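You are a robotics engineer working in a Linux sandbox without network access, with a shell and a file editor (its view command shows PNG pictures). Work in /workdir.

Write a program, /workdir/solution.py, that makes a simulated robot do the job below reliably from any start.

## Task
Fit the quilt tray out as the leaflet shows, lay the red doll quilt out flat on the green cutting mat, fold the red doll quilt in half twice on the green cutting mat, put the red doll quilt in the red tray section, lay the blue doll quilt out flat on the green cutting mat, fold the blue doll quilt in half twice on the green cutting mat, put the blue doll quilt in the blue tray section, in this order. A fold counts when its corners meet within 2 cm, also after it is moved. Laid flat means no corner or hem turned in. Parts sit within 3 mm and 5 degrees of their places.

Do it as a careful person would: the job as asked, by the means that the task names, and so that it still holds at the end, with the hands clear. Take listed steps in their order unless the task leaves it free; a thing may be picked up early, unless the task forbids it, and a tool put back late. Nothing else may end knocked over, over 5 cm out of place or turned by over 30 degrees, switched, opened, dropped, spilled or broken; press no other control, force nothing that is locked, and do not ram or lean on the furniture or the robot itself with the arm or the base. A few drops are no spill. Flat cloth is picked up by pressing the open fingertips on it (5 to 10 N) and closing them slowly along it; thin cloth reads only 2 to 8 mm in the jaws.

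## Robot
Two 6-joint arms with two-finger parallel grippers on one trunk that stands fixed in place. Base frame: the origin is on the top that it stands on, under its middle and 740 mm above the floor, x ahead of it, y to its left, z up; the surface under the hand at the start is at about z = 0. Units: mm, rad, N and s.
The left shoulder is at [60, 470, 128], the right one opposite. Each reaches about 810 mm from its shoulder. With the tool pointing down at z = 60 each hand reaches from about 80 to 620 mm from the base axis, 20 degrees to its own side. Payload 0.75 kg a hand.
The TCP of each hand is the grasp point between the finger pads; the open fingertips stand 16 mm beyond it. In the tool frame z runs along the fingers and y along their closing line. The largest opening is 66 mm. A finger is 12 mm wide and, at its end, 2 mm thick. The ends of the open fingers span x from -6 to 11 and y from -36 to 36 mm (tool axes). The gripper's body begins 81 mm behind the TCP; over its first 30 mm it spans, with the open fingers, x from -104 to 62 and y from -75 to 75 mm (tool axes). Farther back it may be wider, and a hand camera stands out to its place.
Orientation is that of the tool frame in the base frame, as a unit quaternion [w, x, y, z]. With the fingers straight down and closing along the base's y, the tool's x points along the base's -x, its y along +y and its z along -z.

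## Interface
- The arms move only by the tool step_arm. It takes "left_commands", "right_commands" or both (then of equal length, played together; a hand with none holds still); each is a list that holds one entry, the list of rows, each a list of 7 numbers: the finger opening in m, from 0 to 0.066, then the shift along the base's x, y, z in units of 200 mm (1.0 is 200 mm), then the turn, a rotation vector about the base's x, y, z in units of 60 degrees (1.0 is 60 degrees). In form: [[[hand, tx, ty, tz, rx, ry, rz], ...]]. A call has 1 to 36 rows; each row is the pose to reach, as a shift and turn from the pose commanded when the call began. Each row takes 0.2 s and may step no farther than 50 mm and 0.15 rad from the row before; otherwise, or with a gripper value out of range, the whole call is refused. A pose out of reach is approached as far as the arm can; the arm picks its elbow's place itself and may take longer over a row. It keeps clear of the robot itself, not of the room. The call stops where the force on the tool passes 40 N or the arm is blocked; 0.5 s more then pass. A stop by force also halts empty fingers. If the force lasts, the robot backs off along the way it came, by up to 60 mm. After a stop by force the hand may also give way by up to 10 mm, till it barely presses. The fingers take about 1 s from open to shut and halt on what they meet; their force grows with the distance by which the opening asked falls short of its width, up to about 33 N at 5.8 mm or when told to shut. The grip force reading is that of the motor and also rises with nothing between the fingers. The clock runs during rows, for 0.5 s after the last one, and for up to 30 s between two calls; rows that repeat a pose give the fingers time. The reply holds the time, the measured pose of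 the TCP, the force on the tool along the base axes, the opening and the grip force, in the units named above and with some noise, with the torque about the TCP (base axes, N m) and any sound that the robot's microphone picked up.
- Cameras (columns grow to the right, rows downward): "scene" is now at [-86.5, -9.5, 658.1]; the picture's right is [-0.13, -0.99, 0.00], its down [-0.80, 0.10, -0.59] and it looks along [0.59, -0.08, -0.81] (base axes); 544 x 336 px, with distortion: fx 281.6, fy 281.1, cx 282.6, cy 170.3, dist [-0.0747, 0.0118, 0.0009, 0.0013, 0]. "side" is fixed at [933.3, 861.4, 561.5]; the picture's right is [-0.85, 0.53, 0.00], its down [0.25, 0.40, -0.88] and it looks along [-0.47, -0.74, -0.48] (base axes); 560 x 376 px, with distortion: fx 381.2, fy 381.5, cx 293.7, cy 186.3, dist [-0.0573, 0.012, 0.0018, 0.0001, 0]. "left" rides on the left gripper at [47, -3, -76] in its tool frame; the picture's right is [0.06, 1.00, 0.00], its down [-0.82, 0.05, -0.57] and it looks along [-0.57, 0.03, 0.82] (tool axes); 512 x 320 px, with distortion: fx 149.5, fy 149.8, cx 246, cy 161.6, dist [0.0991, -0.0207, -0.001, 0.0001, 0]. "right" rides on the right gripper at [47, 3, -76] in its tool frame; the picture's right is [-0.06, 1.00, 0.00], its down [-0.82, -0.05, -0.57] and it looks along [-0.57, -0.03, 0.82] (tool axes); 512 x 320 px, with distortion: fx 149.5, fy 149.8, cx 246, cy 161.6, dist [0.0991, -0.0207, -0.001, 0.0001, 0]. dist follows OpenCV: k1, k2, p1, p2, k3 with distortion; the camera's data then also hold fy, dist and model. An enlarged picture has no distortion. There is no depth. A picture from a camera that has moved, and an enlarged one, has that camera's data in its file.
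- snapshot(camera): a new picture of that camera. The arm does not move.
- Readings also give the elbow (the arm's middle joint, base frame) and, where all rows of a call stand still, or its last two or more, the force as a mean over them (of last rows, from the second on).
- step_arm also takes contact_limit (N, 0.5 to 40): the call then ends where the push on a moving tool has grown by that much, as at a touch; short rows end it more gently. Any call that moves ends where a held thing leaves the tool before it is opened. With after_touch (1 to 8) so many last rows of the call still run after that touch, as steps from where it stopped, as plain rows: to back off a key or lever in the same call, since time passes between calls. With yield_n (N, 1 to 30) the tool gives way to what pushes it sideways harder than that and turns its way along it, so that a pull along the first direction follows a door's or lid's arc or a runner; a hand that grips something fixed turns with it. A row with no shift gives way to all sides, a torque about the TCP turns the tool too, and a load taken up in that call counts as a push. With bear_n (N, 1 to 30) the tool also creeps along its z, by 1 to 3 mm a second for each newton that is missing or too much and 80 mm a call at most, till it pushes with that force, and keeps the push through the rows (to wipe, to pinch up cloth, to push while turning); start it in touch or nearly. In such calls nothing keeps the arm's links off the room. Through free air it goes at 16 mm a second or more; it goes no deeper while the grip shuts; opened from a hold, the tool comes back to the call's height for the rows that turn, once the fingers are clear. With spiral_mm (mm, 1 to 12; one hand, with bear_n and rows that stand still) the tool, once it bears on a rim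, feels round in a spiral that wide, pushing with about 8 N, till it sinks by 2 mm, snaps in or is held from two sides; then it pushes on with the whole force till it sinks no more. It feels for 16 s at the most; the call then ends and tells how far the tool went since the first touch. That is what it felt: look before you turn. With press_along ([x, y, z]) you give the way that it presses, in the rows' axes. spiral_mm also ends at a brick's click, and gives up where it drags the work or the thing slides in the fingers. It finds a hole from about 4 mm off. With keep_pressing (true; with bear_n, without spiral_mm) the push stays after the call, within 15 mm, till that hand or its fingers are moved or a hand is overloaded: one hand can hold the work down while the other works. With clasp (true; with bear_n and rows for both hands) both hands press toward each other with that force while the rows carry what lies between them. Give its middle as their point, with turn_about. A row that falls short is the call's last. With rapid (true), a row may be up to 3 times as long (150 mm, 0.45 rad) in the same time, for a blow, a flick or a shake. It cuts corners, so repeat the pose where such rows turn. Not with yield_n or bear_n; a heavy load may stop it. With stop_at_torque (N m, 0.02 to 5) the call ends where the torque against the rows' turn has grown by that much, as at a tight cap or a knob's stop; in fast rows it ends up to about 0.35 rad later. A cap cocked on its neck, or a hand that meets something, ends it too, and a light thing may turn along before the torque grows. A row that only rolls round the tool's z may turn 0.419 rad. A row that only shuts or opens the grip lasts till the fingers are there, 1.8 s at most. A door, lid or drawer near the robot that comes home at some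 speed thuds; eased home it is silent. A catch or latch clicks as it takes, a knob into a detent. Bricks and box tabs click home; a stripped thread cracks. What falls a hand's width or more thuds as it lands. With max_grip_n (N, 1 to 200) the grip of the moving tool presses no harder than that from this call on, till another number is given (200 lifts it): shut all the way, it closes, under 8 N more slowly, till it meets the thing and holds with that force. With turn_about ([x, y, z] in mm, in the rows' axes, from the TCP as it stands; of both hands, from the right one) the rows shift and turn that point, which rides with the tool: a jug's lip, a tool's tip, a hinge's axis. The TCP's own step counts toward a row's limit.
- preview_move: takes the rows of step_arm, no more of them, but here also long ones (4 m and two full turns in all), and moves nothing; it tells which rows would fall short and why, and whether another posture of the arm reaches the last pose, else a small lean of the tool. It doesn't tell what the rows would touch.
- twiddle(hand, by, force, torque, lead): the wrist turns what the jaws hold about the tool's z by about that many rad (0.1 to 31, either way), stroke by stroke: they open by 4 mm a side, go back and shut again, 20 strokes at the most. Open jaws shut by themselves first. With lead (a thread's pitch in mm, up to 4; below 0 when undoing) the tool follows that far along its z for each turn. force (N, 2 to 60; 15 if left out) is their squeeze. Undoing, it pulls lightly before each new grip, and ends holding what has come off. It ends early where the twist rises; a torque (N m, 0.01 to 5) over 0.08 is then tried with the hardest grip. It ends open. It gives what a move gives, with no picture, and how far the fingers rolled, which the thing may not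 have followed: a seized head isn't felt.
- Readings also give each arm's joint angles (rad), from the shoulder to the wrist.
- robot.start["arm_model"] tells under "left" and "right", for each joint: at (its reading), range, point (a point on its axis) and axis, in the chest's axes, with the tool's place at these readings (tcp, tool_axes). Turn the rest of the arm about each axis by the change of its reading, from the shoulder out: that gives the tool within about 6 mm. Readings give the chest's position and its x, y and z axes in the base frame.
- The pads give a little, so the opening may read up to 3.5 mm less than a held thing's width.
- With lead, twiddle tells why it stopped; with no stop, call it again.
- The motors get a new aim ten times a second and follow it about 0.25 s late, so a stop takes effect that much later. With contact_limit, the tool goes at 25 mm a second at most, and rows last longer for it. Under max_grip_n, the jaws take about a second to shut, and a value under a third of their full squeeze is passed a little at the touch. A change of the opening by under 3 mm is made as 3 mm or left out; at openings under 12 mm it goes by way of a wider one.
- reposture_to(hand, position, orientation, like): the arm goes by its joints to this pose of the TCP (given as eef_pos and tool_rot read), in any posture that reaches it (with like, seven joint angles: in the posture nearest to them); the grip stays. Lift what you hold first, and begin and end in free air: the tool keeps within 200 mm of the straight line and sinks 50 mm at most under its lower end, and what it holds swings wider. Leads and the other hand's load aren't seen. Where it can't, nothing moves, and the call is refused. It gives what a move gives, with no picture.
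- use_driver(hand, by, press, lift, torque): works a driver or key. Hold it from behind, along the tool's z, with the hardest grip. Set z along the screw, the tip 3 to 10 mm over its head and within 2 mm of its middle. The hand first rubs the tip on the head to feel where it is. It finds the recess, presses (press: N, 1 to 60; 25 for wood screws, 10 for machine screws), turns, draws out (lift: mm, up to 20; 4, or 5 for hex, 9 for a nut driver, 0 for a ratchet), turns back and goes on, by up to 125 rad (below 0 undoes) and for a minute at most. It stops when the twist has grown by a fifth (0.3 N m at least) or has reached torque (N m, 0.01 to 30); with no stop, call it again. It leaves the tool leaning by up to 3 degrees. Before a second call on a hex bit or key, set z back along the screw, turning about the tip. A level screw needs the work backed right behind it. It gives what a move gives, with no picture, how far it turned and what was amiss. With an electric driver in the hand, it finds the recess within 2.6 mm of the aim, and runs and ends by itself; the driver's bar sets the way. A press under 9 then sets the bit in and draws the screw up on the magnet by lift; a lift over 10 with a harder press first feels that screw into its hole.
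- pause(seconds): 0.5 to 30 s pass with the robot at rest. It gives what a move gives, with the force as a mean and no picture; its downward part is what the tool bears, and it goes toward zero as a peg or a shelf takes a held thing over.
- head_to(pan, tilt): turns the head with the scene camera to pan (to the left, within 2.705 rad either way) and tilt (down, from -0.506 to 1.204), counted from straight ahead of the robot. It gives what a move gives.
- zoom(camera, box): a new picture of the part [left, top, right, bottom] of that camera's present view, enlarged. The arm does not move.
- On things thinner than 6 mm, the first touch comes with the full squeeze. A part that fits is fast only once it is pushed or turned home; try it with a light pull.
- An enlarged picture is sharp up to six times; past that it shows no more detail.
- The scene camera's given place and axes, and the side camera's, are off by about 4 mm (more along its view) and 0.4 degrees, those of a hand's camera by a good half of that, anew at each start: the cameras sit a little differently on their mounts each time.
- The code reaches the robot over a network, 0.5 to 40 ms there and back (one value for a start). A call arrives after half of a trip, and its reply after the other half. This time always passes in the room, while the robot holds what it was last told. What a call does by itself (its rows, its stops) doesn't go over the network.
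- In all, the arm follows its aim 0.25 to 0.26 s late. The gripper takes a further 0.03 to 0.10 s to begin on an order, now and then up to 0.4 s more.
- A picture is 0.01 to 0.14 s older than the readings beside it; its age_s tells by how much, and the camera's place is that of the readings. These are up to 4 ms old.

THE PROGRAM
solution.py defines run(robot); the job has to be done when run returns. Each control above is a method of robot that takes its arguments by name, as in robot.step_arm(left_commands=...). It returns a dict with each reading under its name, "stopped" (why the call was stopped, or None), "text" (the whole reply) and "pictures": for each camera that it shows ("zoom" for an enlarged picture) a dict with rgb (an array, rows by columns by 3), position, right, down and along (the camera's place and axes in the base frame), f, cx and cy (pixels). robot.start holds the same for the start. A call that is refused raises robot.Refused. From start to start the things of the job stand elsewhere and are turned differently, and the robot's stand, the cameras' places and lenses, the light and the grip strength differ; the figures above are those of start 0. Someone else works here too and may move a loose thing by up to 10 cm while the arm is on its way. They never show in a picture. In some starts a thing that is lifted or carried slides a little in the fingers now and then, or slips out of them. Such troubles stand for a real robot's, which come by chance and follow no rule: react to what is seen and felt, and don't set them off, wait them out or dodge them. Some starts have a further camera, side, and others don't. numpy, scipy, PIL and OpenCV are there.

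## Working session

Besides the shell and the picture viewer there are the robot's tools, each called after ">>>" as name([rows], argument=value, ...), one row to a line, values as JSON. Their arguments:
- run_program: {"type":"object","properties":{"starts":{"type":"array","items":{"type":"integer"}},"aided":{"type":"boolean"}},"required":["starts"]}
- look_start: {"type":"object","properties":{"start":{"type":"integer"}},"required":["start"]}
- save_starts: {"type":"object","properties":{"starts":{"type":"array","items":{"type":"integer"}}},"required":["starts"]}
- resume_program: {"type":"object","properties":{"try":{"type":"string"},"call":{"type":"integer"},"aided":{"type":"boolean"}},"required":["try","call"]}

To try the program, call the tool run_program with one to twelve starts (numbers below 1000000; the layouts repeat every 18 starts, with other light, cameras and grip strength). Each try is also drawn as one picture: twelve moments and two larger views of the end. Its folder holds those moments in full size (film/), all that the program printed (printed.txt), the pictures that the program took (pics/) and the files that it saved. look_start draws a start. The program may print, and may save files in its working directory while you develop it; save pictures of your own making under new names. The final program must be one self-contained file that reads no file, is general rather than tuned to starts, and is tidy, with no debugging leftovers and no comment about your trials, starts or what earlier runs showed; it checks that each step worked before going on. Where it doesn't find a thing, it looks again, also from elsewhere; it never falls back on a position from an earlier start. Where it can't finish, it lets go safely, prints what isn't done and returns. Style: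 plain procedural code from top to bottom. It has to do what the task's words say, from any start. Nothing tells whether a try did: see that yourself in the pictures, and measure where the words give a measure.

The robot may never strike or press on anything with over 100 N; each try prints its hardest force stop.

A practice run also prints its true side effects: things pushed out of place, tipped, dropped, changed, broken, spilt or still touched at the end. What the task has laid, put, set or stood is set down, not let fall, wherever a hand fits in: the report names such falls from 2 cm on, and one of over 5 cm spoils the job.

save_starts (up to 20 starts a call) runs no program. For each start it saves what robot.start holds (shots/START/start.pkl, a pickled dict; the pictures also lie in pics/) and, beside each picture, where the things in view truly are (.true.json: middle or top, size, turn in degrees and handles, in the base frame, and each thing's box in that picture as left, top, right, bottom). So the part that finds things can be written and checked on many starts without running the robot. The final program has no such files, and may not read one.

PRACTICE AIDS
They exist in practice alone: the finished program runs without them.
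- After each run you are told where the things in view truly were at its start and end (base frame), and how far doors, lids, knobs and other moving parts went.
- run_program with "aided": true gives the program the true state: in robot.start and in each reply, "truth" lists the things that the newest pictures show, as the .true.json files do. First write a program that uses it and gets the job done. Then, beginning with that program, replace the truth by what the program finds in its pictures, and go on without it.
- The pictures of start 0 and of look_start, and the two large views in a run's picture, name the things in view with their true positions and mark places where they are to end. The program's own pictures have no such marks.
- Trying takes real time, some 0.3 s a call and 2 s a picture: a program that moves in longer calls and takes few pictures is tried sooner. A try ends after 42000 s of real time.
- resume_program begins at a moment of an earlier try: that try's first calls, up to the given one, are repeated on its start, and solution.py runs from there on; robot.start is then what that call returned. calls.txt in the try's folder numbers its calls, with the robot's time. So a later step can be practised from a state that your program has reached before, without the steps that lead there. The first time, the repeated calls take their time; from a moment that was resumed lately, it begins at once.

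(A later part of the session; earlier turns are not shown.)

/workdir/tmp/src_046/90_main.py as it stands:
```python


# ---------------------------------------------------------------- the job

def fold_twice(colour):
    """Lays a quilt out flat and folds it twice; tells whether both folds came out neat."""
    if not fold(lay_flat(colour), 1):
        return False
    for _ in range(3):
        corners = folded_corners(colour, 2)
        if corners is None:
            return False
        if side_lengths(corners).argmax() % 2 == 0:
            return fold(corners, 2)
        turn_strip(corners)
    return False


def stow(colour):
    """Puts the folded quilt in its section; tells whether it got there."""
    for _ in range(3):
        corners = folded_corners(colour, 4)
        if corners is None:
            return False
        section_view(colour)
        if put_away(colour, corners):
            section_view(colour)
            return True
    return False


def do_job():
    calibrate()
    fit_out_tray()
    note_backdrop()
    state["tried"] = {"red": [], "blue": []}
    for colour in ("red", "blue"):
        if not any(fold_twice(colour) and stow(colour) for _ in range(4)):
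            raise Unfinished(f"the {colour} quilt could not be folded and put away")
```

```bash
cd /workdir; cat src/40_fit.py
```

```text
# ---------------------------------------------------------------- fitting out the tray

TRAY = tray_shape()
# width: between the fingers; tips: the fingertips' height on the part; entry: the way down into its seat;
# rim: how high over its seat it rests if it misses.
DIVIDER = {"name": "divider", "shape": divider_shape(), "width": 12, "tips": 20, "entry": 52, "rim": 44,
           "yaw step": 0.04}
CEDAR = {"name": "cedar block", "shape": block_shape("cedar"), "width": 32, "tips": 9, "entry": 28, "rim": 12,
         "yaw step": 0.13}
LAVENDER = {**CEDAR, "name": "lavender block", "shape": block_shape("lavender")}
FITTER = "right"
CARRY_HEIGHT = 84.0
GOOD_FIT = 0.5


def yaw_of(frame):
    return bearing(frame[:, 0])


def tool_frame(hand):
    return frame_of(*true_tool(hand))


def facing_out(frame):
    """Of a part's two like ways round, the one that suits the wrist."""
    ahead = heading(outward(FITTER, frame[:3, 3]) + 0.3) @ frame[:2, 0] > 0
    return frame if ahead else twisted(frame, np.r_[0, 0, 0, np.pi * UP])


def seat_of(notch):
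    """Where the divider (notch None) or the block on a notch (its offset along the divider) belongs."""
    if notch is None:
        return twisted(state["tray"], np.r_[FLOOR * UP, np.pi / 2 * UP])
    return twisted(state["divider"], np.r_[notch, 0, NOTCH - GROOVE, 0, 0, 0])


def fixed_things():
    return [(shape, state[name]) for name, shape in (("tray", TRAY), ("divider", DIVIDER["shape"])) if name in state]


def note_tray(frame):
    """Records where the tray is; a divider that is in it goes along."""
    if "divider" in state:
        state["divider"] = frame @ np.linalg.inv(state["tray"]) @ state["divider"]
    state["tray"] = frame


def tray_in_scene(near, reach):
    """A scene picture of the tray and the tray's frame in it, or None."""
    camera = zoom("scene", extent(TRAY, near, 25))
    frame, share = fit_edges([camera], TRAY, near, [5, 5, 1, 0.003, 0.003, 0.03])
    if share < 0.65:
        wide = snapshot("scene")
        _, frame = search(wide, TRAY, near[:3, 3], reach, yaw_of(near) + np.linspace(-0.6, 0.6, 25), cell=5)
        camera = zoom("scene", extent(TRAY, frame, 25))
        _, frame = search(camera, TRAY, frame[:3, 3], 24, yaw_of(frame) + np.linspace(-0.06, 0.06, 7), cell=2)
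        frame, share = fit_edges([camera], TRAY, frame, [5, 5, 1, 0.003, 0.003, 0.03])
    return (camera, frame) if share > GOOD_FIT else None


def find_tray():
    near = state.get("tray", upright(at_height(state["mat"], 0), 0))
    for reach in (150 if "tray" in state else 480, 600):
        found = tray_in_scene(near, reach)
        if found:
            note_tray(found[1])
            return
        park()
    raise Unfinished("the tray was not found")


def best_part(camera, part, middle, reach, yaws):
    """The nearest sound match of a part that isn't fitted yet, or None."""
    top = part["shape"]["boxes"][:, 2].max()
    tops = [placed(seat_of(notch), top * UP) for notch in state["fitted"] if notch is not None]
    taken = [on_plane(camera["position"], np.array([point - camera["position"]]), middle[2] + top)[0] for point in tops]

    def allowed(places):
        free = np.ones(places.shape[:2], bool)
        for place in taken:
            free &= np.linalg.norm(places[..., :2] - place[:2], axis=-1) > 25
        return free

    for _ in range(2):
        score, frame = search(camera, part["shape"], middle, reach, yaws, allowed=allowed)
        if score < 0.1:
            break
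        frame, share = fit_edges([camera], part["shape"], frame, [3, 3, 4, 0.01, 0.01, 0.08], fixed_things(), 3.0)
        if share > GOOD_FIT:
            return facing_out(frame)
        taken.append(frame[:3, 3])
    return None


def find_part(part):
    """Looks for a part between the mat and the tray, then all over, then with the hand's camera."""
    between = at_height((state["mat"][:2] + state["tray"][:2, 3]) / 2, HOLDER_TOP)
    yaws = np.arange(0, np.pi, part["yaw step"])
    for reach in (200, 330):
        frame = best_part(zoom("scene", square_around(between, reach)), part, between, reach, yaws)
        if frame is not None:
            return frame
        park()
    for shift in ((-110, 0, 0), (90, 0, 0), (-110, -170, 0), (90, -170, 0)):
        spot = between + shift
        move({FITTER: reaching(FITTER, spot + (-40, 0, 150), 0.0)}, rest=1)
        frame = best_part(snapshot(FITTER), part, spot, 140, yaws)
        if frame is not None:
            return frame
    raise Unfinished(f"the {part['name']} was not found")


def grasp_pose(part, frame):
    tip = frame[:3, 3] + part["tips"] * UP
    yaw = outward(FITTER, tip) + wrap(yaw_of(frame) - outward(FITTER, tip))
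    return reaching(FITTER, tip, yaw, level=True, reach=585)


def holds(part):
    return part["width"] - 4.5 < gap(FITTER) < part["width"] + 2.5


def travel(goal, height):
    """Takes the fitting hand to a pose by way of a safe height."""
    now = where(FITTER)
    return move({FITTER: [raised(now, max(height - now[2], 0)), raised(goal, max(height - goal[2], 0)), goal]}, rest=1)


def take(part, frame):
    """Picks a part up; gives its frame in the tool's, or None where that failed."""
    shape, state["opening"][FITTER] = part["shape"], part["width"] + 18
    over = shape["boxes"][:, 2].max() - part["tips"] + 14
    travel(raised(grasp_pose(part, frame), over), CARRY_HEIGHT + 15)
    frame, share = fit_edges([zoom(FITTER, extent(shape, frame, 25))], shape, frame,
                             [4, 4, 1.5, 0.01, 0.01, 0.08], fixed_things(), 5.0)
    if share < 0.35:
        return None
    goal = grasp_pose(part, frame)
    settle({FITTER: raised(goal, over - 6)}, within=1.2, tries=2)
    if move({FITTER: goal}, step=6, rest=1):
        return None
    grip([FITTER], 0.0, rows=2)
    if not holds(part):
        grip([FITTER], part["width"] + 18)
        return None
    held = np.linalg.inv(tool_frame(FITTER)) @ frame
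    pitch = np.arctan2(held[2, 0], -held[0, 0])
    return frame_of(held[:3, 3] * [1, 0, 1], spin([0, pitch, 0]) @ FINGERS_DOWN)


def carrying(held, frame):
    """The hand's pose that puts the held part at a frame."""
    tool = frame @ np.linalg.inv(held)
    return pose_of(FITTER, tool[:3, 3], tool[:3, :3])


def watch_tray(others):
    """Pictures of the tray by the hand's camera and the scene camera, brought to agree on it; or None."""
    found = tray_in_scene(state["tray"], 150)
    if found is None:
        return None
    scene, in_scene = found
    if np.linalg.norm(in_scene[:3, 3] - state["tray"][:3, 3]) > 4:
        note_tray(in_scene)
    close = snapshot(FITTER)
    frame, share = fit_edges([close], TRAY, state["tray"], [2, 2, 1.5, 0.004, 0.004, 0.006], others, 3.0)
    if share > GOOD_FIT:
        note_tray(frame)
    scene = zoom("scene", extent(DIVIDER["shape"], seat_of(None), 30) + [[0, 0, 0], [0, 0, 40]] * 4)
    step = state["tray"] @ np.linalg.inv(in_scene)
    return [close, shifted(scene, twist_between(np.eye(4), step), np.zeros(3))]


def refit_divider(cameras, others):
    frame, share = fit_edges(cameras, DIVIDER["shape"], state["divider"], [1.5, 1.5, 1, 0.02, 0.005, 0.01],
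                             [(TRAY, state["tray"]), *others], 2.5)
    if share > 0.35:
        state["divider"] = frame


def part_in_hand(part, held, cameras):
    """Measures how a part sits in the fingers; None where it isn't seen there."""
    tool, best = tool_frame(FITTER), (0.35, None)
    guesses = [np.zeros(6)] + [np.r_[u, 0, z, 0, pitch, 0] for pitch in (0, -0.1, 0.1, -0.22, 0.22)
                               for z in (0, -5, -10) for u in (0, -6, 6)][1:]
    for guess in guesses:
        frame, share = fit_edges(cameras, part["shape"], twisted(tool @ held, guess),
                                 [4, 1.2, 4, 0.01, 0.08, 0.01], fixed_things())
        if share > best[0]:
            best = (share, np.linalg.inv(tool) @ frame)
        if share > 0.55:
            break
    return best[1]


def line_up(part, notch, held):
    """Brings the held part exactly over its seat; gives its frame in the tool's, or None if it is lost."""
    for round_number in range(5):
        goal = raised(carrying(held, seat_of(notch)), part["entry"])
        if round_number == 0 or miss(FITTER, goal) > 15:
            aside = np.r_[-40 * state["tray"][:3, 0] * (notch is None), 0, 0, 0]
            travel(raised(goal + aside, 6), CARRY_HEIGHT + part["tips"])
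        if not holds(part):
            return None
        in_hand = [(part["shape"], tool_frame(FITTER) @ held)]
        cameras = watch_tray(in_hand + fixed_things()[1:])
        if cameras is None:
            continue
        cameras[0] = zoom(FITTER, square_around(where(FITTER), 45, where(FITTER)[2]))
        measured = part_in_hand(part, held, cameras)
        held = held if measured is None else measured
        if notch is not None:
            refit_divider(cameras, [(part["shape"], tool_frame(FITTER) @ held)])
        goal = raised(carrying(held, seat_of(notch)), part["entry"])
        if round_number and miss(FITTER, goal) < 0.8:
            break
        if miss(FITTER, goal) < 50:
            settle({FITTER: goal}, within=0.5)
    return held if holds(part) else None


def push_home(part, notch, held):
    """Lowers the held part into its seat, a little to one side if it meets a rim; tells whether it got there."""
    seat = seat_of(notch)
    aside = np.r_[seat[:3, 1 if notch is None else 0], 0, 0, 0]
    for shift in (0, 1.7, -1.7, 3.4, -3.4):
        goal = carrying(held, seat) + shift * aside
        if shift:
            settle({FITTER: raised(goal, where(FITTER)[2] - goal[2] + 6)}, within=0.5)
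        for _ in range(3):
            move({FITTER: raised(goal, -2)}, step=2.5, contact_limit=6)
            height = where(FITTER)[2] - goal[2]
            if height < 3 or abs(height - part["rim"]) < 3 or not holds(part):
                break
        if not holds(part):
            return False
        if height < 3:
            hold_still([FITTER], rows=3, bear_n=12)
            return True
    return False


def set_down(part, held):
    """Stands the held part on the mat, where it can be taken afresh; gives its frame."""
    frame = upright(at_height(state["mat"][:2] + [-40, -95], 0), yaw_of(tool_frame(FITTER) @ held))
    goal = carrying(held, frame)
    travel(raised(goal, 18), CARRY_HEIGHT + part["tips"])
    move({FITTER: raised(goal, -2)}, step=3, contact_limit=6)
    let_go_of(part)
    return frame


def let_go_of(part):
    grip([FITTER], part["width"] + 22)
    now = where(FITTER)
    move({FITTER: raised(now, max(CARRY_HEIGHT + 20 - now[2], 0))}, step=15, rest=1)


def part_at_seat(part, notch):
    """The frame of a part that is at or near its seat, or None; and whether it sits right."""
    cameras = watch_tray(fixed_things()[1:])
    if cameras is None:
        return None, False
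    cameras[0] = zoom(FITTER, extent(part["shape"], seat_of(notch), 25))
    if notch is not None:
        refit_divider(cameras, [(part["shape"], seat_of(notch))])
    seat = seat_of(notch)
    fits = [fit_edges(cameras, part["shape"], twisted(seat, np.r_[along, 0, lift, 0, pitch, 0]),
                      [3, 3, 3, 0.05, 0.05, 0.05], fixed_things(), 3.0)
            for along, lift, pitch in ((0, 0, 0), (0, 5, 0), (0, 10, 0), (4, 6, -0.28), (-4, 6, 0.28))]
    frame, share = max(fits, key=lambda fit: fit[1])
    if share < 0.4:
        return None, False
    off = twist_between(seat, frame)
    return frame, np.linalg.norm(off[:3]) < 2.7 and np.linalg.norm(off[3:]) < 0.075


def fit_part(part, notch):
    frame = None
    for _ in range(7):
        held = take(part, find_part(part) if frame is None else frame)
        frame = None
        if held is None:
            park()
            continue
        held = line_up(part, notch, held)
        if held is not None and not push_home(part, notch, held) and holds(part):
            frame = set_down(part, held)
            continue
        let_go_of(part)
        frame, sits = part_at_seat(part, notch)
        if sits:
            state.setdefault("divider", frame)
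            state["fitted"].append(notch)
            return
    raise Unfinished(f"the {part['name']} could not be fitted")


def fit_out_tray():
    state["fitted"] = []
    find_tray()
    for part, notch in ((DIVIDER, None), (CEDAR, 60.0), (CEDAR, -60.0), (LAVENDER, 0.0)):
        fit_part(part, notch)
    park()
```

```bash
cd /workdir; cat src/50_see_cloth.py src/60_flatten.py
```

```text
# ---------------------------------------------------------------- seeing the quilts

CELL = 1.5
SHORT_SIDE, LONG_SIDE, LAYER = 275.0, 298.0, 7.0


def table_limits():
    return state["mat"][:2] + [-290, -340], state["mat"][:2] + [420, 580]


def table_cells():
    low, high = table_limits()
    return np.stack(np.meshgrid(np.arange(low[0], high[0], CELL), np.arange(low[1], high[1], CELL), indexing="ij"), -1)


def filled(points):
    """The table's cells inside the hull of plane points."""
    mask = np.zeros(table_cells().shape[:2], np.uint8)
    corners = np.round((points - table_limits()[0]) / CELL).astype(np.int32)[:, ::-1]
    return cv2.fillConvexPoly(mask, cv2.convexHull(np.ascontiguousarray(corners)), 1) > 0


def fabrics(camera):
    """The table's tones, where they may be fabric of any kind, and where surely red or blue fabric."""
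    smooth = cv2.GaussianBlur(from_above(camera, *table_limits(), 0.0, CELL).astype(np.float32), (0, 0), 0.8)
    tone = tones(smooth) - camera["mat colour"]
    magenta, warm, bright = np.moveaxis(tone, -1, 0)
    red = (magenta > 0.65) & (warm > 0.55)
    blue = (magenta > 0.3) & (warm < -0.05) & (bright > -1.3)
    cream = (magenta > 0.15) & (warm - 0.6 * bright < 0.3) & (bright > -0.5)
    covered = (magenta > 0.27) & (bright > -0.9) & (abs(on_mat(table_cells())).max(-1) < MAT_HALF - 5)
    return tone, red | blue | cream | covered, {"red": red, "blue": blue}


def quilt_mask(camera, colour):
    """The table's cells behind a quilt; whatever looks as it did in the backdrop is left out."""
    tone, fabric, dyed = fabrics(camera)
    if "fixtures" in state:
        fabric &= ~(state["fixtures"] & (abs(tone - state["backdrop"]).max(-1) < 0.2))
    tray = extent(TRAY, state["tray"], 4)
    fabric &= ~filled(on_plane(camera["position"], tray - camera["position"]))
    fabric = ndimage.binary_opening(ndimage.binary_closing(fabric, iterations=2), iterations=3) & fabric
    dyed = {name: ndimage.binary_opening(mask & fabric, iterations=2) for name, mask in dyed.items()}
    away = {name: ndimage.distance_transform_edt(~mask) * CELL if mask.any() else np.inf for name, mask in dyed.items()}
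    own = fabric & (away[colour] <= np.minimum(np.minimum(away["red"], away["blue"]), 70))
    labels, count = ndimage.label(ndimage.binary_fill_holes(ndimage.binary_closing(own, iterations=3)))
    votes = np.bincount(labels[dyed[colour]], minlength=count + 1)
    votes[0] = votes[labels[-8]] = 0
    return (labels == np.argmax(votes)) & (votes.max() * CELL ** 2 > 1500)


def table_view():
    return zoom("scene", at_height(np.array(np.meshgrid(*np.transpose(table_limits()))).T.reshape(-1, 2), 0.0))


def note_backdrop():
    """Records what on the table looks like fabric, but is no quilt."""
    camera = table_view()
    state["backdrop"], fabric, _ = fabrics(camera)
    quilts = ndimage.binary_dilation(quilt_mask(camera, "red") | quilt_mask(camera, "blue"), iterations=3)
    state["fixtures"] = ndimage.binary_dilation(fabric & ~quilts, iterations=3) & ~quilts


def outline_of(camera, mask, thickness):
    """The outline of a slab that hides those cells: anticlockwise, in steps of 2 mm."""
    shrink = 1 - thickness / camera["position"][2]
    foot = (camera["position"][:2] - table_limits()[0]) / CELL * (1 - shrink)
    top = cv2.warpAffine(mask.astype(np.float32), np.c_[np.eye(2) * shrink, foot[::-1]], mask.shape[::-1]) > 0.5
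    contours, _ = cv2.findContours((mask & top).astype(np.uint8), cv2.RETR_EXTERNAL, cv2.CHAIN_APPROX_NONE)
    points = max(contours, key=len)[:, 0, ::-1] * CELL + table_limits()[0]
    points = ndimage.gaussian_filter1d(points, 1.0, axis=0, mode="wrap")
    points = points if cv2.contourArea(points.astype(np.float32), oriented=True) > 0 else points[::-1]
    way = np.r_[0, np.cumsum(np.linalg.norm(np.diff(points, axis=0), axis=1))]
    return np.stack([np.interp(np.arange(0, way[-1], 2.0), way, column) for column in points.T], 1)


def quilt_outline(colour, thickness=LAYER):
    """Looks for a quilt on the mat, then all over the table; gives its outline, or None."""
    park()
    view = square_around(state["mat"] + [-10, 25, 0], MAT_HALF + 45)
    camera = zoom("scene", view)
    mask = quilt_mask(camera, colour)
    if not mask.any() or (ndimage.binary_dilation(mask, iterations=3) & ~filled(view[:, :2])).any():
        camera = table_view()
        mask = quilt_mask(camera, colour)
    state["last seen"] = colour, mask, fabrics(camera)[2][colour]
    return outline_of(camera, mask, thickness) if mask.any() else None


def quilt_has_moved():
    """Whether the quilt that was last looked at shows somewhere else now; the hands may hide some of it."""
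    colour, mask, dyed = state["last seen"]
    camera = zoom("scene", square_around(table_cells()[mask].mean(0), 230))
    known = ndimage.binary_dilation(mask | dyed | state["fixtures"], iterations=5)
    new = ndimage.binary_opening(quilt_mask(camera, colour) & fabrics(camera)[2][colour] & ~known, iterations=2)
    return new.sum() * CELL ** 2 > 400


def line_through(points):
    """A point on the straight line that fits points, and its direction, which is theirs."""
    fit = cv2.fitLine(points.astype(np.float32), cv2.DIST_HUBER, 1.0, 0.01, 0.01)[:, 0].astype(float)
    return fit[2:], fit[:2] * np.sign(fit[:2] @ (points[-1] - points[0]))


def crossing(first, second):
    return first[0] + first[1] * np.linalg.lstsq(np.c_[first[1], -second[1]], second[0] - first[0], rcond=None)[0][0]


def four_corners(outline):
    """The corners of the four-sided figure that fits an outline, anticlockwise from the near right one."""
    middle, _, angle = cv2.minAreaRect(outline.astype(np.float32))
    own = turned(outline - middle, -wrap(np.radians(angle), np.pi / 2))
    ends = [np.argmax(own @ way) for way in ((-1, -1), (1, -1), (1, 1), (-1, 1))]
    sides = [np.roll(outline, -start, 0)[:max((end - start) % len(outline), 12)] for start, end in loop(ends)]
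    lines = [line_through(side[len(side) // 12:-(len(side) // 12)]) for side in sides]
    return np.array([crossing(lines[index - 1], lines[index]) for index in range(4)])


def side_lengths(corners):
    return np.linalg.norm(np.roll(corners, -1, 0) - corners, axis=1)


def roughness(outline, corners):
    """How far an outline and a figure's sides part at the most."""
    sides = np.vstack([np.linspace(start, end, 150) for start, end in loop(list(corners))])
    apart = np.linalg.norm(outline[:, None] - sides, axis=2)
    return max(apart.min(0).max(), apart.min(1).max())

# ---------------------------------------------------------------- holding cloth

BITE, INSET = 26.0, 20.0
GRIPPER_BODY = np.array([(x, y, z) for x in (-104, 62) for y in (-75, 75) for z in (-97, -140)], float)


def biting(pose, inward, opening, rise):
    """The pose whose inner fingertip is at a pose's place, and higher than the outer one by a rise."""
    lean = np.arcsin(rise / max(opening, 11 + 1.3 * rise))
    return pose + np.r_[-inward * opening / 2 * np.cos(lean), opening / 2 * np.sin(lean), 0, inward * lean]


def press_on(poses, force, check=True):
    """Brings hands down on a quilt and presses; with check, only if the quilt is still where it was seen."""
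    move({hand: [raised(where(hand), max(0, 100 - where(hand)[2])), raised(pose, 100), raised(pose, 35)]
          for hand, pose in poses.items()})
    if check and quilt_has_moved():
        return False
    move({hand: raised(pose, 9) for hand, pose in poses.items()}, step=12, rest=1)
    hold_still(poses, rows=7, bear_n=force, press_along=DOWN)
    return True


def shut_along(ways, openings):
    """Shuts the fingers through openings while the hands go through as many poses."""
    commands = {hand + "_commands": [[[width / 1000, *row[1:]] for width, row in zip(openings[1:], rows_along(hand, way))]]
                for hand, way in ways.items()}
    state["opening"].update({hand: 0.0 for hand in ways})
    if call("step_arm", **commands)["stopped"] or max(gap(hand) for hand in ways) > 18:
        hold_still(ways)


def press_open(grasps, opening, rise, force):
    """Presses the open fingertips on cloth; tells whether it was still there.

    A grasp is the pose of the shut fingers and the way into the cloth. The finger on that
    side will stay in its place; with no such way, both fingers move.
    """
    starts = {hand: biting(*grasp, opening, rise) for hand, grasp in grasps.items()}
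    state["opening"].update({hand: opening for hand in grasps})
    there = press_on(starts, force)
    state["landed"] = {hand: where(hand) - starts[hand] for hand in grasps}
    return there


def close_on(grasps, opening, rise):
    openings = np.r_[np.linspace(opening, 0, int(opening / 6) + 1), 0]
    shut_along({hand: [biting(*grasp, width, rise) + state["landed"][hand] for width in openings]
                for hand, grasp in grasps.items()}, openings)


def pinch(grasps, opening, press=5.0):
    """Picks flat cloth up; gives the hands that hold some."""
    if not press_open(grasps, opening, 0.0, press):
        return []
    close_on(grasps, opening, 0.0)
    return holding(grasps)


def holding(hands):
    return [hand for hand in hands if gap(hand) > THINNEST]


def let_go(hands, opening=24.0):
    """Opens the fingers a little and draws them out backward."""
    grip(hands, opening, rows=2)
    move({hand: where(hand) - np.r_[60 * tool_axes(where(hand))[:, 2], 0, 0, 0] for hand in hands}, step=15)


def beside(hand, tip, other):
    """A grasp pose that closes about square to the line to the other hand and keeps clear of it; or None."""
    line = bearing(other - tip)
    line = outward(hand, tip) + wrap(line - outward(hand, tip))
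    choices = [(lean, twist) for lean in np.arange(0, 0.8, 0.04) for twist in np.arange(-0.75, 0.8, 0.15)]
    for lean, twist in sorted(choices, key=lambda choice: choice[0] + 2 * abs(choice[1])):
        pose = np.r_[tip, 0, line + twist, heading(line + twist) * lean]
        bulk = ((GRIPPER_BODY @ tool_axes(pose).T)[:, :2] @ heading(line)).max()
        if wrist_distance(hand, pose) < WRIST_REACH and bulk < np.linalg.norm(other - tip) / 2 - 12:
            return pose
    return None


def hem_grasps(left, right, inward):
    """The two hands' grasps at the ends of a hem, or None where they can't get there."""
    along = unit(left - right)
    tips = {"left": left - INSET * along + BITE * inward, "right": right + INSET * along + BITE * inward}
    grasps = {}
    for hand, other in zip(HANDS, HANDS[::-1]):
        pose = beside(hand, tips[hand], tips[other])
        if pose is None:
            return None
        closing = heading(pose[3] + np.pi / 2)
        grasps[hand] = pose, closing * np.sign(closing @ inward)
    return grasps


def facing(left, right, height, tilt=0.0):
    """The poses of hands that hold a hem between two points; tilt leans them away from the robot."""
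    line, poses = bearing(left - right), {}
    inward = np.clip((245 - np.linalg.norm(left - right)) / 230, 0, 0.75)
    for hand, tip, yaw in (("left", left, line - np.pi), ("right", right, line)):
        poses[hand] = np.r_[tip, height, yaw, heading(yaw) * inward + tilt * heading(line - np.pi / 2)]
    return poses


def carry(stations, **options):
    return move({hand: [poses[hand] for poses in stations] for hand in HANDS}, **options)


def span():
    return np.linalg.norm(where("left")[:3] - where("right")[:3])


# ---------------------------------------------------------------- laying a quilt out flat

def stretch():
    """Takes the hands apart until the hem between them is straight."""
    widest = LONG_SIDE - 2 * INSET
    while span() < widest - 6:
        before, along = span(), np.r_[unit(where("left")[:3] - where("right")[:3]), 0, 0, 0]
        stride = min(10, (widest - before) / 2)
        stopped = move({hand: where(hand) + SIDE[hand] * stride * along for hand in HANDS}, step=5)
        if stopped or span() - before < 0.9 * stride:
            move({hand: where(hand) - SIDE[hand] * 6 * along for hand in HANDS}, step=5)
            return


def lay_by_hem(grasps):
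    """Hangs a quilt from both hands and draws it out on the mat toward the robot."""
    held = pinch(grasps, BITE + 12)
    move({hand: raised(where(hand), 70) for hand in HANDS}, step=20)
    held = holding(held)
    if len(held) < 2:
        let_go([hand for hand in HANDS if hand not in held], WIDE_OPEN)
        if held:
            park([hand for hand in HANDS if hand not in held])
            draw_out(held[0])
        return
    mat_x, middle = state["mat"][0], state["mat"][1] + 28

    def station(x, z, tilt=0.4):
        return facing(np.array([x, middle + width / 2]), np.array([x, middle - width / 2]), z, tilt)

    width = min(span(), LONG_SIDE - 2 * INSET)
    carry([station(mat_x + 50, 250, 0.2), station(mat_x + 110, 330)])
    stretch()
    width = min(span(), LONG_SIDE - 2 * INSET)
    far = mat_x + 165
    if width > SHORT_SIDE - 2 * INSET - 14:
        depth = SHORT_SIDE if width > (SHORT_SIDE + LONG_SIDE) / 2 - 2 * INSET else LONG_SIDE
        drop, near = depth - BITE - 2, mat_x - 162 + BITE
        carry([station(far, drop + 25)], rest=3)
        way = [(far, drop + 18), (far - 40, drop - 8), (far - 110, drop - 30)]
    else:
        drop, near = SHORT_SIDE - BITE, mat_x - MAT_HALF
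        carry([station(far, 350)], rest=3)
        way = [(far - 55, drop), (far - 130, drop - 30)]
    way += [(far + share * (near - far), z) for share, z in ((0.63, 0.72 * drop), (0.85, 0.4 * drop), (0.96, 30), (1, 12))]
    carry([station(x, z) for x, z in way], step=25, rest=1)
    state["let go at"] = np.array([near, middle])
    let_go(HANDS)


def draw_out(hand):
    """Hangs a quilt from one hand and draws it out slantwise, so that a corner trails."""
    far, near = ((110, -45), (-190, 240)) if hand == "left" else ((110, 70), (-190, -60))
    far, near = state["mat"][:2] + far, state["mat"][:2] + near
    yaw = where(hand)[3] + outward(hand, far) - outward(hand, where(hand))
    lifted = reaching(hand, at_height(where(hand), 240), where(hand)[3])
    move({hand: [lifted, reaching(hand, at_height(far, 395), yaw, 0.5, reach=FULL_REACH)]}, rest=3)
    way = ((0.1, 350), (0.3, 290), (0.6, 200), (0.85, 100), (0.96, 35), (1, 14))
    move({hand: [reaching(hand, at_height(far + share * (near - far), z), yaw, 0.45, reach=FULL_REACH)
                 for share, z in way]}, step=28, rest=1)
    state["let go at"] = near
    let_go([hand], 40.0)


def outline_tips(outline):
    """The outline's sharp outer corners: their indices, and for every point how square it turns there."""
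    before, after = outline - np.roll(outline, 14, 0), np.roll(outline, -14, 0) - outline
    turn = wrap(np.arctan2(*after.T[::-1]) - np.arctan2(*before.T[::-1]))
    tips = np.flatnonzero((turn > 0.7) & (turn == ndimage.maximum_filter1d(turn, 25, mode="wrap")))
    return tips, np.exp(-((turn - 1.5) / 0.5) ** 2)


def hem_end(outline, tips, start, way):
    """Where the outline, followed from a tip, meets the next tip or stops being about straight."""
    order = (start + way * np.arange(min(len(outline) // 2, 175))) % len(outline)
    points, end = outline[order], start
    for count in range(15, len(order)):
        normal = turned(unit(points[count] - points[2]), np.pi / 2)
        if abs((points[2:count] - points[2]) @ normal).max() < 4 + 0.09 * count:
            end = order[count]
            if end in tips:
                break
    return end


def freshness(colour, point):
    """Low near the places where the quilt was last held or where a grasp has come to nothing."""
    tried = sum(np.exp(-(np.linalg.norm(point - place) / 40) ** 2) for place in state["tried"][colour])
    return np.linalg.norm(point - state.get("let go at", point)) / 300 - 0.6 * tried


def best_hem(colour, outline):
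    """The grasps for the likeliest hem that runs from a true corner, roughly across the robot; or None."""
    tips, square = outline_tips(outline)
    best = (-np.inf, None)
    for tip in tips[square[tips] > 0.3]:
        for way in (1, -1):
            end = hem_end(outline, tips, tip, way)
            chord = (outline[end] - outline[tip]) * way
            length = np.linalg.norm(chord)
            if not 150 < length < LONG_SIDE + 20 or abs(chord[1]) < 0.55 * length:
                continue
            left, right = sorted((outline[tip], outline[end]), key=lambda point: -point[1])
            grasps = hem_grasps(left, right, turned(unit(chord), np.pi / 2))
            score = length / 200 + 0.5 * (square[tip] + square[end]) + 2 * freshness(colour, (left + right) / 2)
            if grasps and score > best[0]:
                best = (score, grasps)
    return best[1]


def lay_by_corner(colour, outline):
    """Picks a quilt up by its likeliest corner and draws it out."""
    tips, square = outline_tips(outline)
    choices = []
    for index in [*tips, *range(0, len(outline), 25)]:
        around = outline[(index + np.array([-14, 14])) % len(outline)]
        point = outline[index] + 28 * turned(unit(around[1] - around[0]), np.pi / 2)
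        for hand in HANDS:
            pose = reaching(hand, at_height(point, 0), outward(hand, point))
            score = square[index] + freshness(colour, point) - np.hypot(*pose[4:]) + 0.3 * SIDE[hand] - point[0] / 600
            choices.append((score, hand, pose))
    _, hand, pose = max(choices, key=lambda choice: choice[0])
    state["tried"][colour].append(pose[:2])
    if pinch({hand: (pose, np.zeros(2))}, 48.0, press=6.0):
        move({hand: raised(where(hand), 70)}, step=20)
    if holding([hand]):
        draw_out(hand)
    else:
        let_go([hand], WIDE_OPEN)


def flat_corners(outline):
    """The corners of a quilt that lies flat, or None."""
    corners = four_corners(outline)
    sides = np.sort(side_lengths(corners).reshape(2, 2).min(0))
    flat = sides[0] > SHORT_SIDE - 7 and sides[1] > LONG_SIDE - 8 and roughness(outline, corners) < 9
    return corners if flat else None


def well_placed(corners):
    """Whether a flat quilt lies all on the mat, about square to it and near enough to be folded."""
    own = on_mat(corners)
    return abs(own).max() < MAT_HALF - 2 and own[:, 0].mean() < 5 and abs(own[1, 0] - own[2, 0]) < 45


def lay_flat(colour):
    """Lays a quilt out flat and square on the mat; gives its corners."""
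    for _ in range(14):
        outline = quilt_outline(colour)
        if outline is None:
            raise Unfinished(f"the {colour} quilt was not found")
        corners = flat_corners(outline)
        if corners is not None and well_placed(corners):
            return corners
        grasps = best_hem(colour, outline)
        if grasps:
            lay_by_hem(grasps)
        else:
            lay_by_corner(colour, outline)
    raise Unfinished(f"the {colour} quilt could not be laid flat")
```

```bash
cd /workdir; cat src/70_fold.py src/90_main.py; cat exp/dev.py exp/devc.py
```

```text
# ---------------------------------------------------------------- folding

# The way over of a half: share of the way, height as a share of it; for a page also the hands' turn and lean.
ARC = ((0.03, 0.09, 0.35, 0.6), (0.12, 0.22, 0.8, 0.95), (0.3, 0.35, 1.35, 1.1), (0.5, 0.39, 1.85, 1.0),
       (0.7, 0.33, 2.3, 0.8), (0.88, 0.19, 2.75, 0.62), (0.97, 0.08, 3.03, 0.54), (1, 0, np.pi, 0.5))
PAGE = {"bite": 28.0, "rise": 0.0, "press": 7.0, "inset": 24.0, "beyond": 3.0, "pull": 5.0}
END = {"bite": 25.0, "rise": 10.0, "press": 4.5, "inset": 60.0, "short": 28.0, "tilt": 0.35}
STRIP_BEARING = 0.61


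def axes_of(corners):
    """The ways from a quilt's near edge to its far one, and from its right edge to its left one."""
    near_right, far_right, far_left, near_left = corners
    away = unit(far_right + far_left - near_right - near_left)
    return away, turned(away, np.pi / 2)


def lay_over(ways):
    """Takes hands that hold cloth along ways, slowly at the end, and lets go; tells whether they kept hold."""
    stopped = len(holding(ways)) < len(ways) or move({hand: [*way[:-1], raised(way[-1], 9)] for hand, way in ways.items()}, step=20)
    if not stopped:
        move({hand: way[-1] for hand, way in ways.items()}, step=4, rest=1)
    kept = not stopped and len(holding(ways)) == len(ways)
    let_go(list(ways), 28.0)
    return kept


def fold_like_page(corners):
    """Takes a flat quilt by its sides at the far corners and turns that half over toward the robot."""
    (away, leftward), ways = axes_of(corners), {}
    far, near = dict(zip(HANDS, corners[[2, 1]])), dict(zip(HANDS, corners[[3, 0]]))
    inward = {hand: -SIDE[hand] * leftward for hand in HANDS}
    grasps = {hand: (np.r_[far[hand] + PAGE["bite"] * inward[hand] - PAGE["inset"] * away, 0, bearing(away), 0, 0], inward[hand])
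              for hand in HANDS}
    if not press_open(grasps, PAGE["bite"] + 12, PAGE["rise"], PAGE["press"]):
        return False
    close_on(grasps, PAGE["bite"] + 12, PAGE["rise"])
    for hand in HANDS:
        start, off = where(hand)[:3], state["landed"][hand][:2]
        end = at_height(near[hand] + (PAGE["bite"] - PAGE["pull"]) * inward[hand] + off
                        + (PAGE["inset"] - PAGE["beyond"] - 2 * off @ away) * away, 14.0)
        ways[hand] = [np.r_[start + share * (end - start) + height * np.linalg.norm(end - start) * UP,
                            bearing(away) - SIDE[hand] * turn, lean * inward[hand]] for share, height, turn, lean in ARC]
    return lay_over(ways)


def tilted(point, away, tilt, reach=WRIST_REACH):
    """The left hand's pose that closes along a way and tilts along it; it leans aside as its reach needs."""
    for aside in np.arange(0, 0.9, 0.03):
        pose = np.r_[point, bearing(away) - np.pi / 2, tilt * away + aside * turned(away, -np.pi / 2)]
        if wrist_distance("left", pose) < reach:
            break
    return pose


def fold_by_end(corners):
    """Scoops up the far end of the once folded quilt and lays it on the near end."""
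    away, leftward = axes_of(corners)
    tip = corners[2] - END["inset"] * leftward - END["bite"] * away
    scoop = tilted(at_height(tip, 0), away, -0.45)
    grasps = {"left": (scoop + np.r_[0, 0, 0, 0, 0.45 * away], -away)}
    if not press_open(grasps, END["bite"] + 15, END["rise"], END["press"]):
        return False
    close_on(grasps, END["bite"] + 15, END["rise"])
    start, off = where("left")[:3], state["landed"]["left"][:2]
    end = at_height(corners[3] - END["inset"] * leftward + off + (END["short"] - 2 * off @ away) * away, 27.0)
    return lay_over({"left": [tilted(start + share * (end - start) + height * np.linalg.norm(end - start) * UP, away,
                                     np.interp(share, (0, 0.3, 1), (-0.45, 0, END["tilt"]))) for share, height, _, _ in ARC]})


def slide(points, yaw, height, middle, goal, turn):
    """Presses hands on a quilt at points and slides it over the mat: its middle to a goal, turning on the way."""
    def poses(share, heights):
        return {hand: reaching(hand, at_height(middle + share * (goal - middle) + turned(point - middle, share * turn),
                                               heights[hand]), yaw + share * turn, reach=578)
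                for hand, point in points.items()}

    state["opening"].update({hand: 80.0 / len(points) - 20 * (len(points) == 1) for hand in points})
    if press_on(poses(0, {hand: height for hand in points}), 4.0):
        stations = [poses(share, {hand: where(hand)[2] for hand in points}) for share in np.linspace(0, 1, 9)[1:]]
        move({hand: [poses[hand] for poses in stations] for hand in points}, step=12, rest=1, bear_n=4.0, press_along=DOWN)
        move({hand: raised(where(hand), 50) for hand in points}, step=15)


def turn_strip(corners):
    """Turns the once folded quilt so that the left hand reaches both its ends well."""
    away, leftward = axes_of(corners)
    points = {"left": corners[3] - 55 * leftward + 42 * away, "right": corners[0] + 55 * leftward + 65 * away}
    slide(points, bearing(leftward), 8.0, corners.mean(0), state["mat"][:2] + [-22, 46], STRIP_BEARING - bearing(leftward))


def folded_corners(colour, layers, away=0.0):
    """The corners of a neatly folded quilt's outline, or None; from the first to the second is about that bearing."""
    outline = quilt_outline(colour, 8 + 4 * layers)
    if outline is None:
        return None
    corners = turned(four_corners(turned(outline, -away)), away)
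    depth, width = side_lengths(corners).reshape(2, 2).mean(0)
    least, most = (SHORT_SIDE - 12, LONG_SIDE + 24) if layers == 2 else (125, 178)
    neat = 118 < min(depth, width) < 168 and least < max(depth, width) < most and roughness(outline, corners) < 18
    return corners if neat else None


# ---------------------------------------------------------------- putting a quilt away

SECTION = {"red": -102.0, "blue": 102.0}
SHOVEL = {"lean": 1.03, "depth": 40.0, "held down at": 86.0, "shut lean": 0.85}
# The way in over the tray's left wall: distance from the tray's middle line, height and lean.
WAY_IN = ((137, 240, 0.5), (124, 178, 0.5), (92, 150, 0.55), (58, 118, 0.6), (27, 82, 0.6), (0, 50, 0.58),
          (-24, 30, 0.55), (-38, 22, 0.52))


def turn_to_right_hand(corners):
    """Slides the twice folded quilt so that its open end faces right, with room there for the right hand."""
    away, middle = axes_of(corners)[0], corners.mean(0)
    slide({"left": middle}, bearing(-away), 22.0, middle, state["mat"][:2] + [-70, 100], np.pi / 2 - bearing(away))


def shovelling(tip, inward, opening, lean):
    """The pose whose lower fingertip is at a point, with the hand leaning along its closing line."""
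    return np.r_[tip + opening / 2 * np.r_[inward * np.cos(lean), np.sin(lean)], bearing(inward) - np.pi / 2, inward * lean]


def shovel(edge, inward):
    """Slides the right hand's lower finger under an edge that is held down, and shuts the fingers on it."""
    state["opening"]["right"] = WIDE_OPEN
    start = shovelling(at_height(edge - 14 * inward, -4), inward, WIDE_OPEN, SHOVEL["lean"])
    press_on({"right": start}, 1.5, check=False)
    tip = at_height(edge + SHOVEL["depth"] * inward, where("right")[2] - start[2] - 4)
    goal = shovelling(tip, inward, WIDE_OPEN, SHOVEL["lean"])
    for _ in range(3):
        short = (goal - where("right"))[:2] @ inward
        if short > 3:
            move({"right": where("right") + np.r_[short * inward, 0, 0, 0, 0]}, step=4, rest=1)
    lag, openings = where("right") - goal, np.r_[np.linspace(WIDE_OPEN, 0, 12), 0]
    shut_along({"right": [lag + shovelling(tip + (WIDE_OPEN - opening) / 11 * UP, inward, opening,
                                           np.interp(opening, (0, WIDE_OPEN), (SHOVEL["shut lean"], SHOVEL["lean"])))
                          for opening in openings]}, openings)


def clamp_open_end(corners):
    """Holds the folded quilt down with the left hand and takes all its layers with the right one."""
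    away, _ = axes_of(corners)
    edge = corners[[0, 3]].mean(0)
    state["opening"]["left"] = 40.0
    if not press_on({"left": np.r_[edge + SHOVEL["held down at"] * away, 24, bearing(-away), -0.35 * away]}, 4.0):
        return False
    shovel(edge, away)
    move({"left": raised(where("left"), 60)}, step=15)
    park(["left"])
    return bool(holding(["right"]))


def section_view(colour):
    park()
    return zoom("scene", square_around(placed(state["tray"], [SECTION[colour], 0, 0]), 150, 25.0))


def put_away(colour, corners):
    """Lifts a folded quilt by its open end and draws it into its section."""
    away, leftward = axes_of(corners)
    if clamp_open_end(corners):
        now = where("right")
        along = SECTION[colour] - (now[:2] - corners.mean(0)) @ leftward
        move({"right": [np.r_[now[:2] + ahead * away, z, now[3], lean * away]
                        for ahead, z, lean in ((5, 40, 0.8), (20, 100, 0.6), (30, 160, 0.5), (10, 240, 0.5))]}, step=20)
    for _ in range(4):
        if not holding(["right"]):
            let_go(["right"], WIDE_OPEN)
            return False
        find_tray()
        tray = state["tray"]
        way = [np.r_[placed(tray, [along, across, z]), yaw_of(tray), lean * tray[:2, 1]] for across, z, lean in WAY_IN]
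        if miss("right", way[0]) < 12:
            break
        move({"right": way[0]}, step=20, rest=3)
    move({"right": way[1:]}, step=14, rest=1)
    let_go(["right"], 30.0)
    return True


# ---------------------------------------------------------------- the job

def fold_and_stow(colour):
    """Lays a quilt out flat, folds it twice and puts it away; tells whether every step came out well."""
    if not fold_like_page(lay_flat(colour)) or (corners := folded_corners(colour, 2)) is None:
        return False
    turn_strip(corners)
    if (corners := folded_corners(colour, 2, STRIP_BEARING)) is None or not fold_by_end(corners):
        return False
    if (corners := folded_corners(colour, 4, STRIP_BEARING)) is None:
        return False
    turn_to_right_hand(corners)
    if (corners := folded_corners(colour, 4, np.pi / 2)) is None:
        return False
    section_view(colour)
    if not put_away(colour, corners):
        return False
    section_view(colour)
    return True


def do_job():
    calibrate()
    fit_out_tray()
    note_backdrop()
    state["tried"] = {"red": [], "blue": []}
    for colour in ("red", "blue"):
        if not any(fold_and_stow(colour) for _ in range(4)):
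            raise Unfinished(f"the {colour} quilt could not be folded and put away")

# ---- dev hooks
import time, pickle
np.set_printoptions(precision=1,suppress=True,linewidth=200)
LOG=[]; CAMS=[]
def log(*a):
    with open('log.txt','a') as f: print('[%d %.0fs]'%(len(LOG),state['readings']['t']),*a,file=f)
def fmt(p): return '(%.1f %.1f %.1f | %.1f %.1f %.1f)'%(*p[:3],*np.degrees(p[3:]))
_call=call
def call(name,**kw):
    t=time.time(); r=_call(name,**kw)
    LOG.append(dict(name=name,kw=kw,wall=time.time()-t,r={k:v for k,v in r.items() if k!='pictures'}))
    return r
_move=move
def move(ways,**kw):
    r=_move(ways,**kw)
    for h,w in ways.items():
        g=np.atleast_2d(w)[-1]; log('  move',h,fmt(g),'err',fmt(where(h)-g),'F',state['readings'][h+'_wrist_force'],'gap',gap(h),(r or '')[:90])
    return r
_hold=hold_still
def hold_still(hands,rows=1,**kw):
    r=_hold(hands,rows,**kw)
    for h in hands: log('  hold',h,kw,fmt(where(h)),'F',state['readings'][h+'_wrist_force'],'gap',gap(h),state['readings'][h+'_gripper_force'],(r or '')[:90])
    return r
def _keep(name,c):
    CAMS.append(dict(n=len(LOG),name=name,cam={k:v for k,v in c.items() if k!='rgb'},tools={h:true_tool(h) for h in HANDS},gap={h:gap(h) for h in HANDS},mat=state.get('mat'),truth=state['readings'].get('truth'),tag=state.get('tag')))
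    log('  pic',len(CAMS)-1,name)
    return c
_snap,_zoom=snapshot,zoom
def snapshot(name): return _keep(name,_snap(name))
def zoom(name,points): return _keep(name,_zoom(name,points))
_corr=corrected
def corrected(name,camera): return camera if name=='side' else _corr(name,camera)
def side(points):
    if 'side' in state['robot'].start['pictures']:
        state['mounts']['side']=(state['robot'].start['pictures']['side'],None,None)
        v=state['mounts']['side'][0]; px=project(v,points); lo=np.clip(px.min(0),0,[500,330]); hi=np.clip(px.max(0),lo+40,[560,376])
        return _keep('side',call('zoom',camera='side',box=[int(x) for x in (*lo,*hi)])['pictures']['zoom'])
def truth(name): return [t for t in state['readings'].get('truth',[]) if t['name']==name]
def dump():
    pickle.dump(dict(log=LOG,cams=CAMS,state={k:v for k,v in state.items() if k not in('robot','readings','mounts')}),open('log.pkl','wb'))
def variant(n): return int(round(state['robot'].start['pictures']['scene']['f']*10))%n
def guarded(fn):
    def run(robot):
        import traceback
        w=time.time(); begin(robot)
        try: fn()
        except Exception: log(traceback.format_exc()); print(traceback.format_exc()[-300:])
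        dump(); print('wall %.0f sim %.0f'%(time.time()-w,state['readings']['t']))
    return run
def ffmt(f): return 'None' if f is None else '[%.1f %.1f %.1f | yaw %.1f tilt %.1f %.1f]'%(*f[:3,3],np.degrees(yaw_of(f)),*np.degrees(f[2,:2]))
_settle=settle
def settle(goals,**kw):
    n=len(LOG); _settle(goals,**kw)
    for h,g in goals.items(): log('  settle',h,len(LOG)-n,'calls',fmt(g),'err',fmt(where(h)-g))
_fit=fit_edges
def fit_edges(cams,shape,frame,*a,**kw):
    f,q=_fit(cams,shape,frame,*a,**kw); log('    fit r%.0f'%shape['radius'],len(cams),'q %.2f'%q,ffmt(f),'moved',fmt(twist_between(frame,f))); return f,q
def traced(name):
    fn=globals()[name]
    def g(*a,**kw):
        log(name,'...',*[x['name'] if isinstance(x,dict) and 'name' in x else x for x in a if isinstance(x,(str,float,int)) or (isinstance(x,dict) and 'name' in x)])
        r=fn(*a,**kw)
        log(name,'->',*[(ffmt(x) if getattr(x,'shape',0)==(4,4) else str(x)[:200] if not isinstance(x,(dict,list)) else type(x).__name__) for x in (r if isinstance(r,tuple) else (r,))]); return r
    globals()[name]=g
for _n in ('find_part','take','line_up','push_home','part_at_seat','fit_part'): traced(_n)
def start_number():
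    p=state['robot'].start['pictures']
    return {(281.6, 149.5): 0, (288.4, 149.5): 1, (272.3, 149.5): 2, (240.3, 149.5): 3, (292.6, 149.5): 4, (297.2, 149.5): 5, (305.5, 149.5): 6, (259.3, 149.5): 7, (284.0, 149.5): 8, (282.7, 149.5): 9, (308.4, 149.5): 10, (276.9, 149.5): 11, (253.9, 149.5): 12, (288.3, 149.5): 13, (265.3, 149.5): 14, (262.9, 149.5): 15, (299.9, 149.5): 16, (242.8, 149.5): 17}.get((round(p['scene']['f'],2),round(p['left']['f'],2)),-1)

# ---- cloth dev hooks
NAMES={'red':'red doll quilt','blue':'blue doll quilt'}
def true_quilt(colour):
    q=truth(NAMES[colour]); m=truth('green cutting mat')
    if m: state['true mat']=np.array(m[0]['top'][:2],float)
    if not q or 'true mat' not in state: return None,None
    q=q[0]; C=np.array(q['own_corners'],float); C[:,:2]=turned(C[:,:2]-state['true mat'],state['mat'][2])+state['mat'][:2]
    return C,q
def tell(colour,tag):
    C,q=true_quilt(colour)
    if C is None: log('TRUE',colour,tag,'none'); return
    if q['lies_open']<0.42 and np.ptp(C[:,:2],axis=0).max()<70:
        o=np.argsort(C[:,2]); d=C[o,:2]-C[o[0],:2]
        log('TRUE',colour,tag,'pack at',C[o[0],:2].round(),'order',o,'d',d[1:].round().astype(int).tolist(),'z',C[o,2],'top',q['top_z'],'SPREAD %.0f'%max(np.linalg.norm(a-b) for a in d for b in d))
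    else: log('TRUE',colour,tag,C.round().astype(int).tolist(),'open',q['lies_open'],'top',q['top_z'])
_qo=quilt_outline
def quilt_outline(colour,*a,**kw):
    state['colour']=colour; state['tag']=colour+' '+state.get('phase',''); o=_qo(colour,*a,**kw); tell(colour,state.get('phase',''))
    CAMS[-1]['outline']=o; CAMS[-1]['C']=true_quilt(colour)[0]
    if o is not None: F=four_corners(o); log('SEEN',F.round().astype(int).tolist(),side_lengths(F).round(),'rough %.0f'%roughness(o,F))
    return o
_pinch=close_on
def close_on(grasps,*a,**kw):
    for c in CAMS[::-1]:
        if 'outline' in c: c['grasps']=[g[0] for g in grasps.values()]; break
    r=_pinch(grasps,*a,**kw); log('PINCH',{h:(fmt(g[0]),gap(h)) for h,g in grasps.items()}); return r
def peek(colour,tag,around=None,half=200,pics=False):
    state['tag']=tag; p=state['mat']+[0,20,0] if around is None else around
    zoom('scene',square_around(p,half)); tell(colour,tag); C,q=true_quilt(colour)
    if pics and q: side(square_around(np.array(q['centre']),120,q['centre'][2]))
    return C
def phase(name):
    fn=globals()[name]
    def g(*a,**kw):
        log('>>',name); r=fn(*a,**kw); state['phase']=name; return r
    globals()[name]=g
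for _n in ('lay_by_hem','lay_by_corner','turn_strip'): phase(_n)

_sv=section_view
def section_view(colour):
    state['tag']=colour+' section '+state.get('phase',''); c=_sv(colour); tell(colour,'section'); CAMS[-1]['tray']=state['tray']; CAMS[-1]['C']=true_quilt(colour)[0]; return c
_fc=folded_corners
def folded_corners(colour,layers,*a):
    r=_fc(colour,layers,*a); CAMS[-1]['corners']=r; log('FOLDED',colour,layers,r is not None); CAMS[-1]['accepted']=r is not None; return r
_lf=lay_flat
def lay_flat(colour):
    r=_lf(colour); log('FLAT',colour); CAMS[-1]['corners']=r; CAMS[-1]['accepted']=True; return r
_pa=put_away
def put_away(colour,c):
    r=_pa(colour,c); dump(); return r

def stage(tag,hands=HANDS,pics=False):
    colour=state['colour']; mid=np.mean([where(h) for h in hands],0)
    C=peek(colour,tag,mid,190)
    if C is None: return
    out=[]
    for h in hands:
        tip,axes=true_tool(h); k=np.argsort(np.linalg.norm(C-tip,axis=1))[:2 if len(hands)>1 else 4]; out.append((h[0],tip.round().astype(int).tolist(),[(int(j),((C[j]-tip)@axes).round().astype(int).tolist()) for j in k],gap(h)))
    log('STAGE',tag,out); CAMS[-1]['C']=C; CAMS[-1]['stage']=tag
    if pics or state.get('pics'): side(square_around(mid,130,20))
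def doing(name,short,params):
    fn=globals()[name]
    def g(*a,**kw):
        log('>>',name,params); state['doing']=short; state.setdefault('used',[]).append((len(CAMS),short,dict(params))); r=fn(*a,**kw); state['doing']=None; state['phase']=name; log('<<',name,r); return r
    globals()[name]=g
doing('fold_like_page','f1',PAGE); doing('fold_by_end','f2',END); doing('put_away','pa',SHOVEL); phase('turn_to_right_hand')
_sa=shut_along
def shut_along(ways,o):
    if state.get('doing') and o[0]>60: stage(state['doing']+'in',list(ways))
    _sa(ways,o)
    if state.get('doing'): stage(state['doing']+'shut',list(ways))
_lg=let_go
def let_go(hands,*a):
    if state.get('doing'): stage(state['doing']+'end',list(hands))
    _lg(hands,*a)
```

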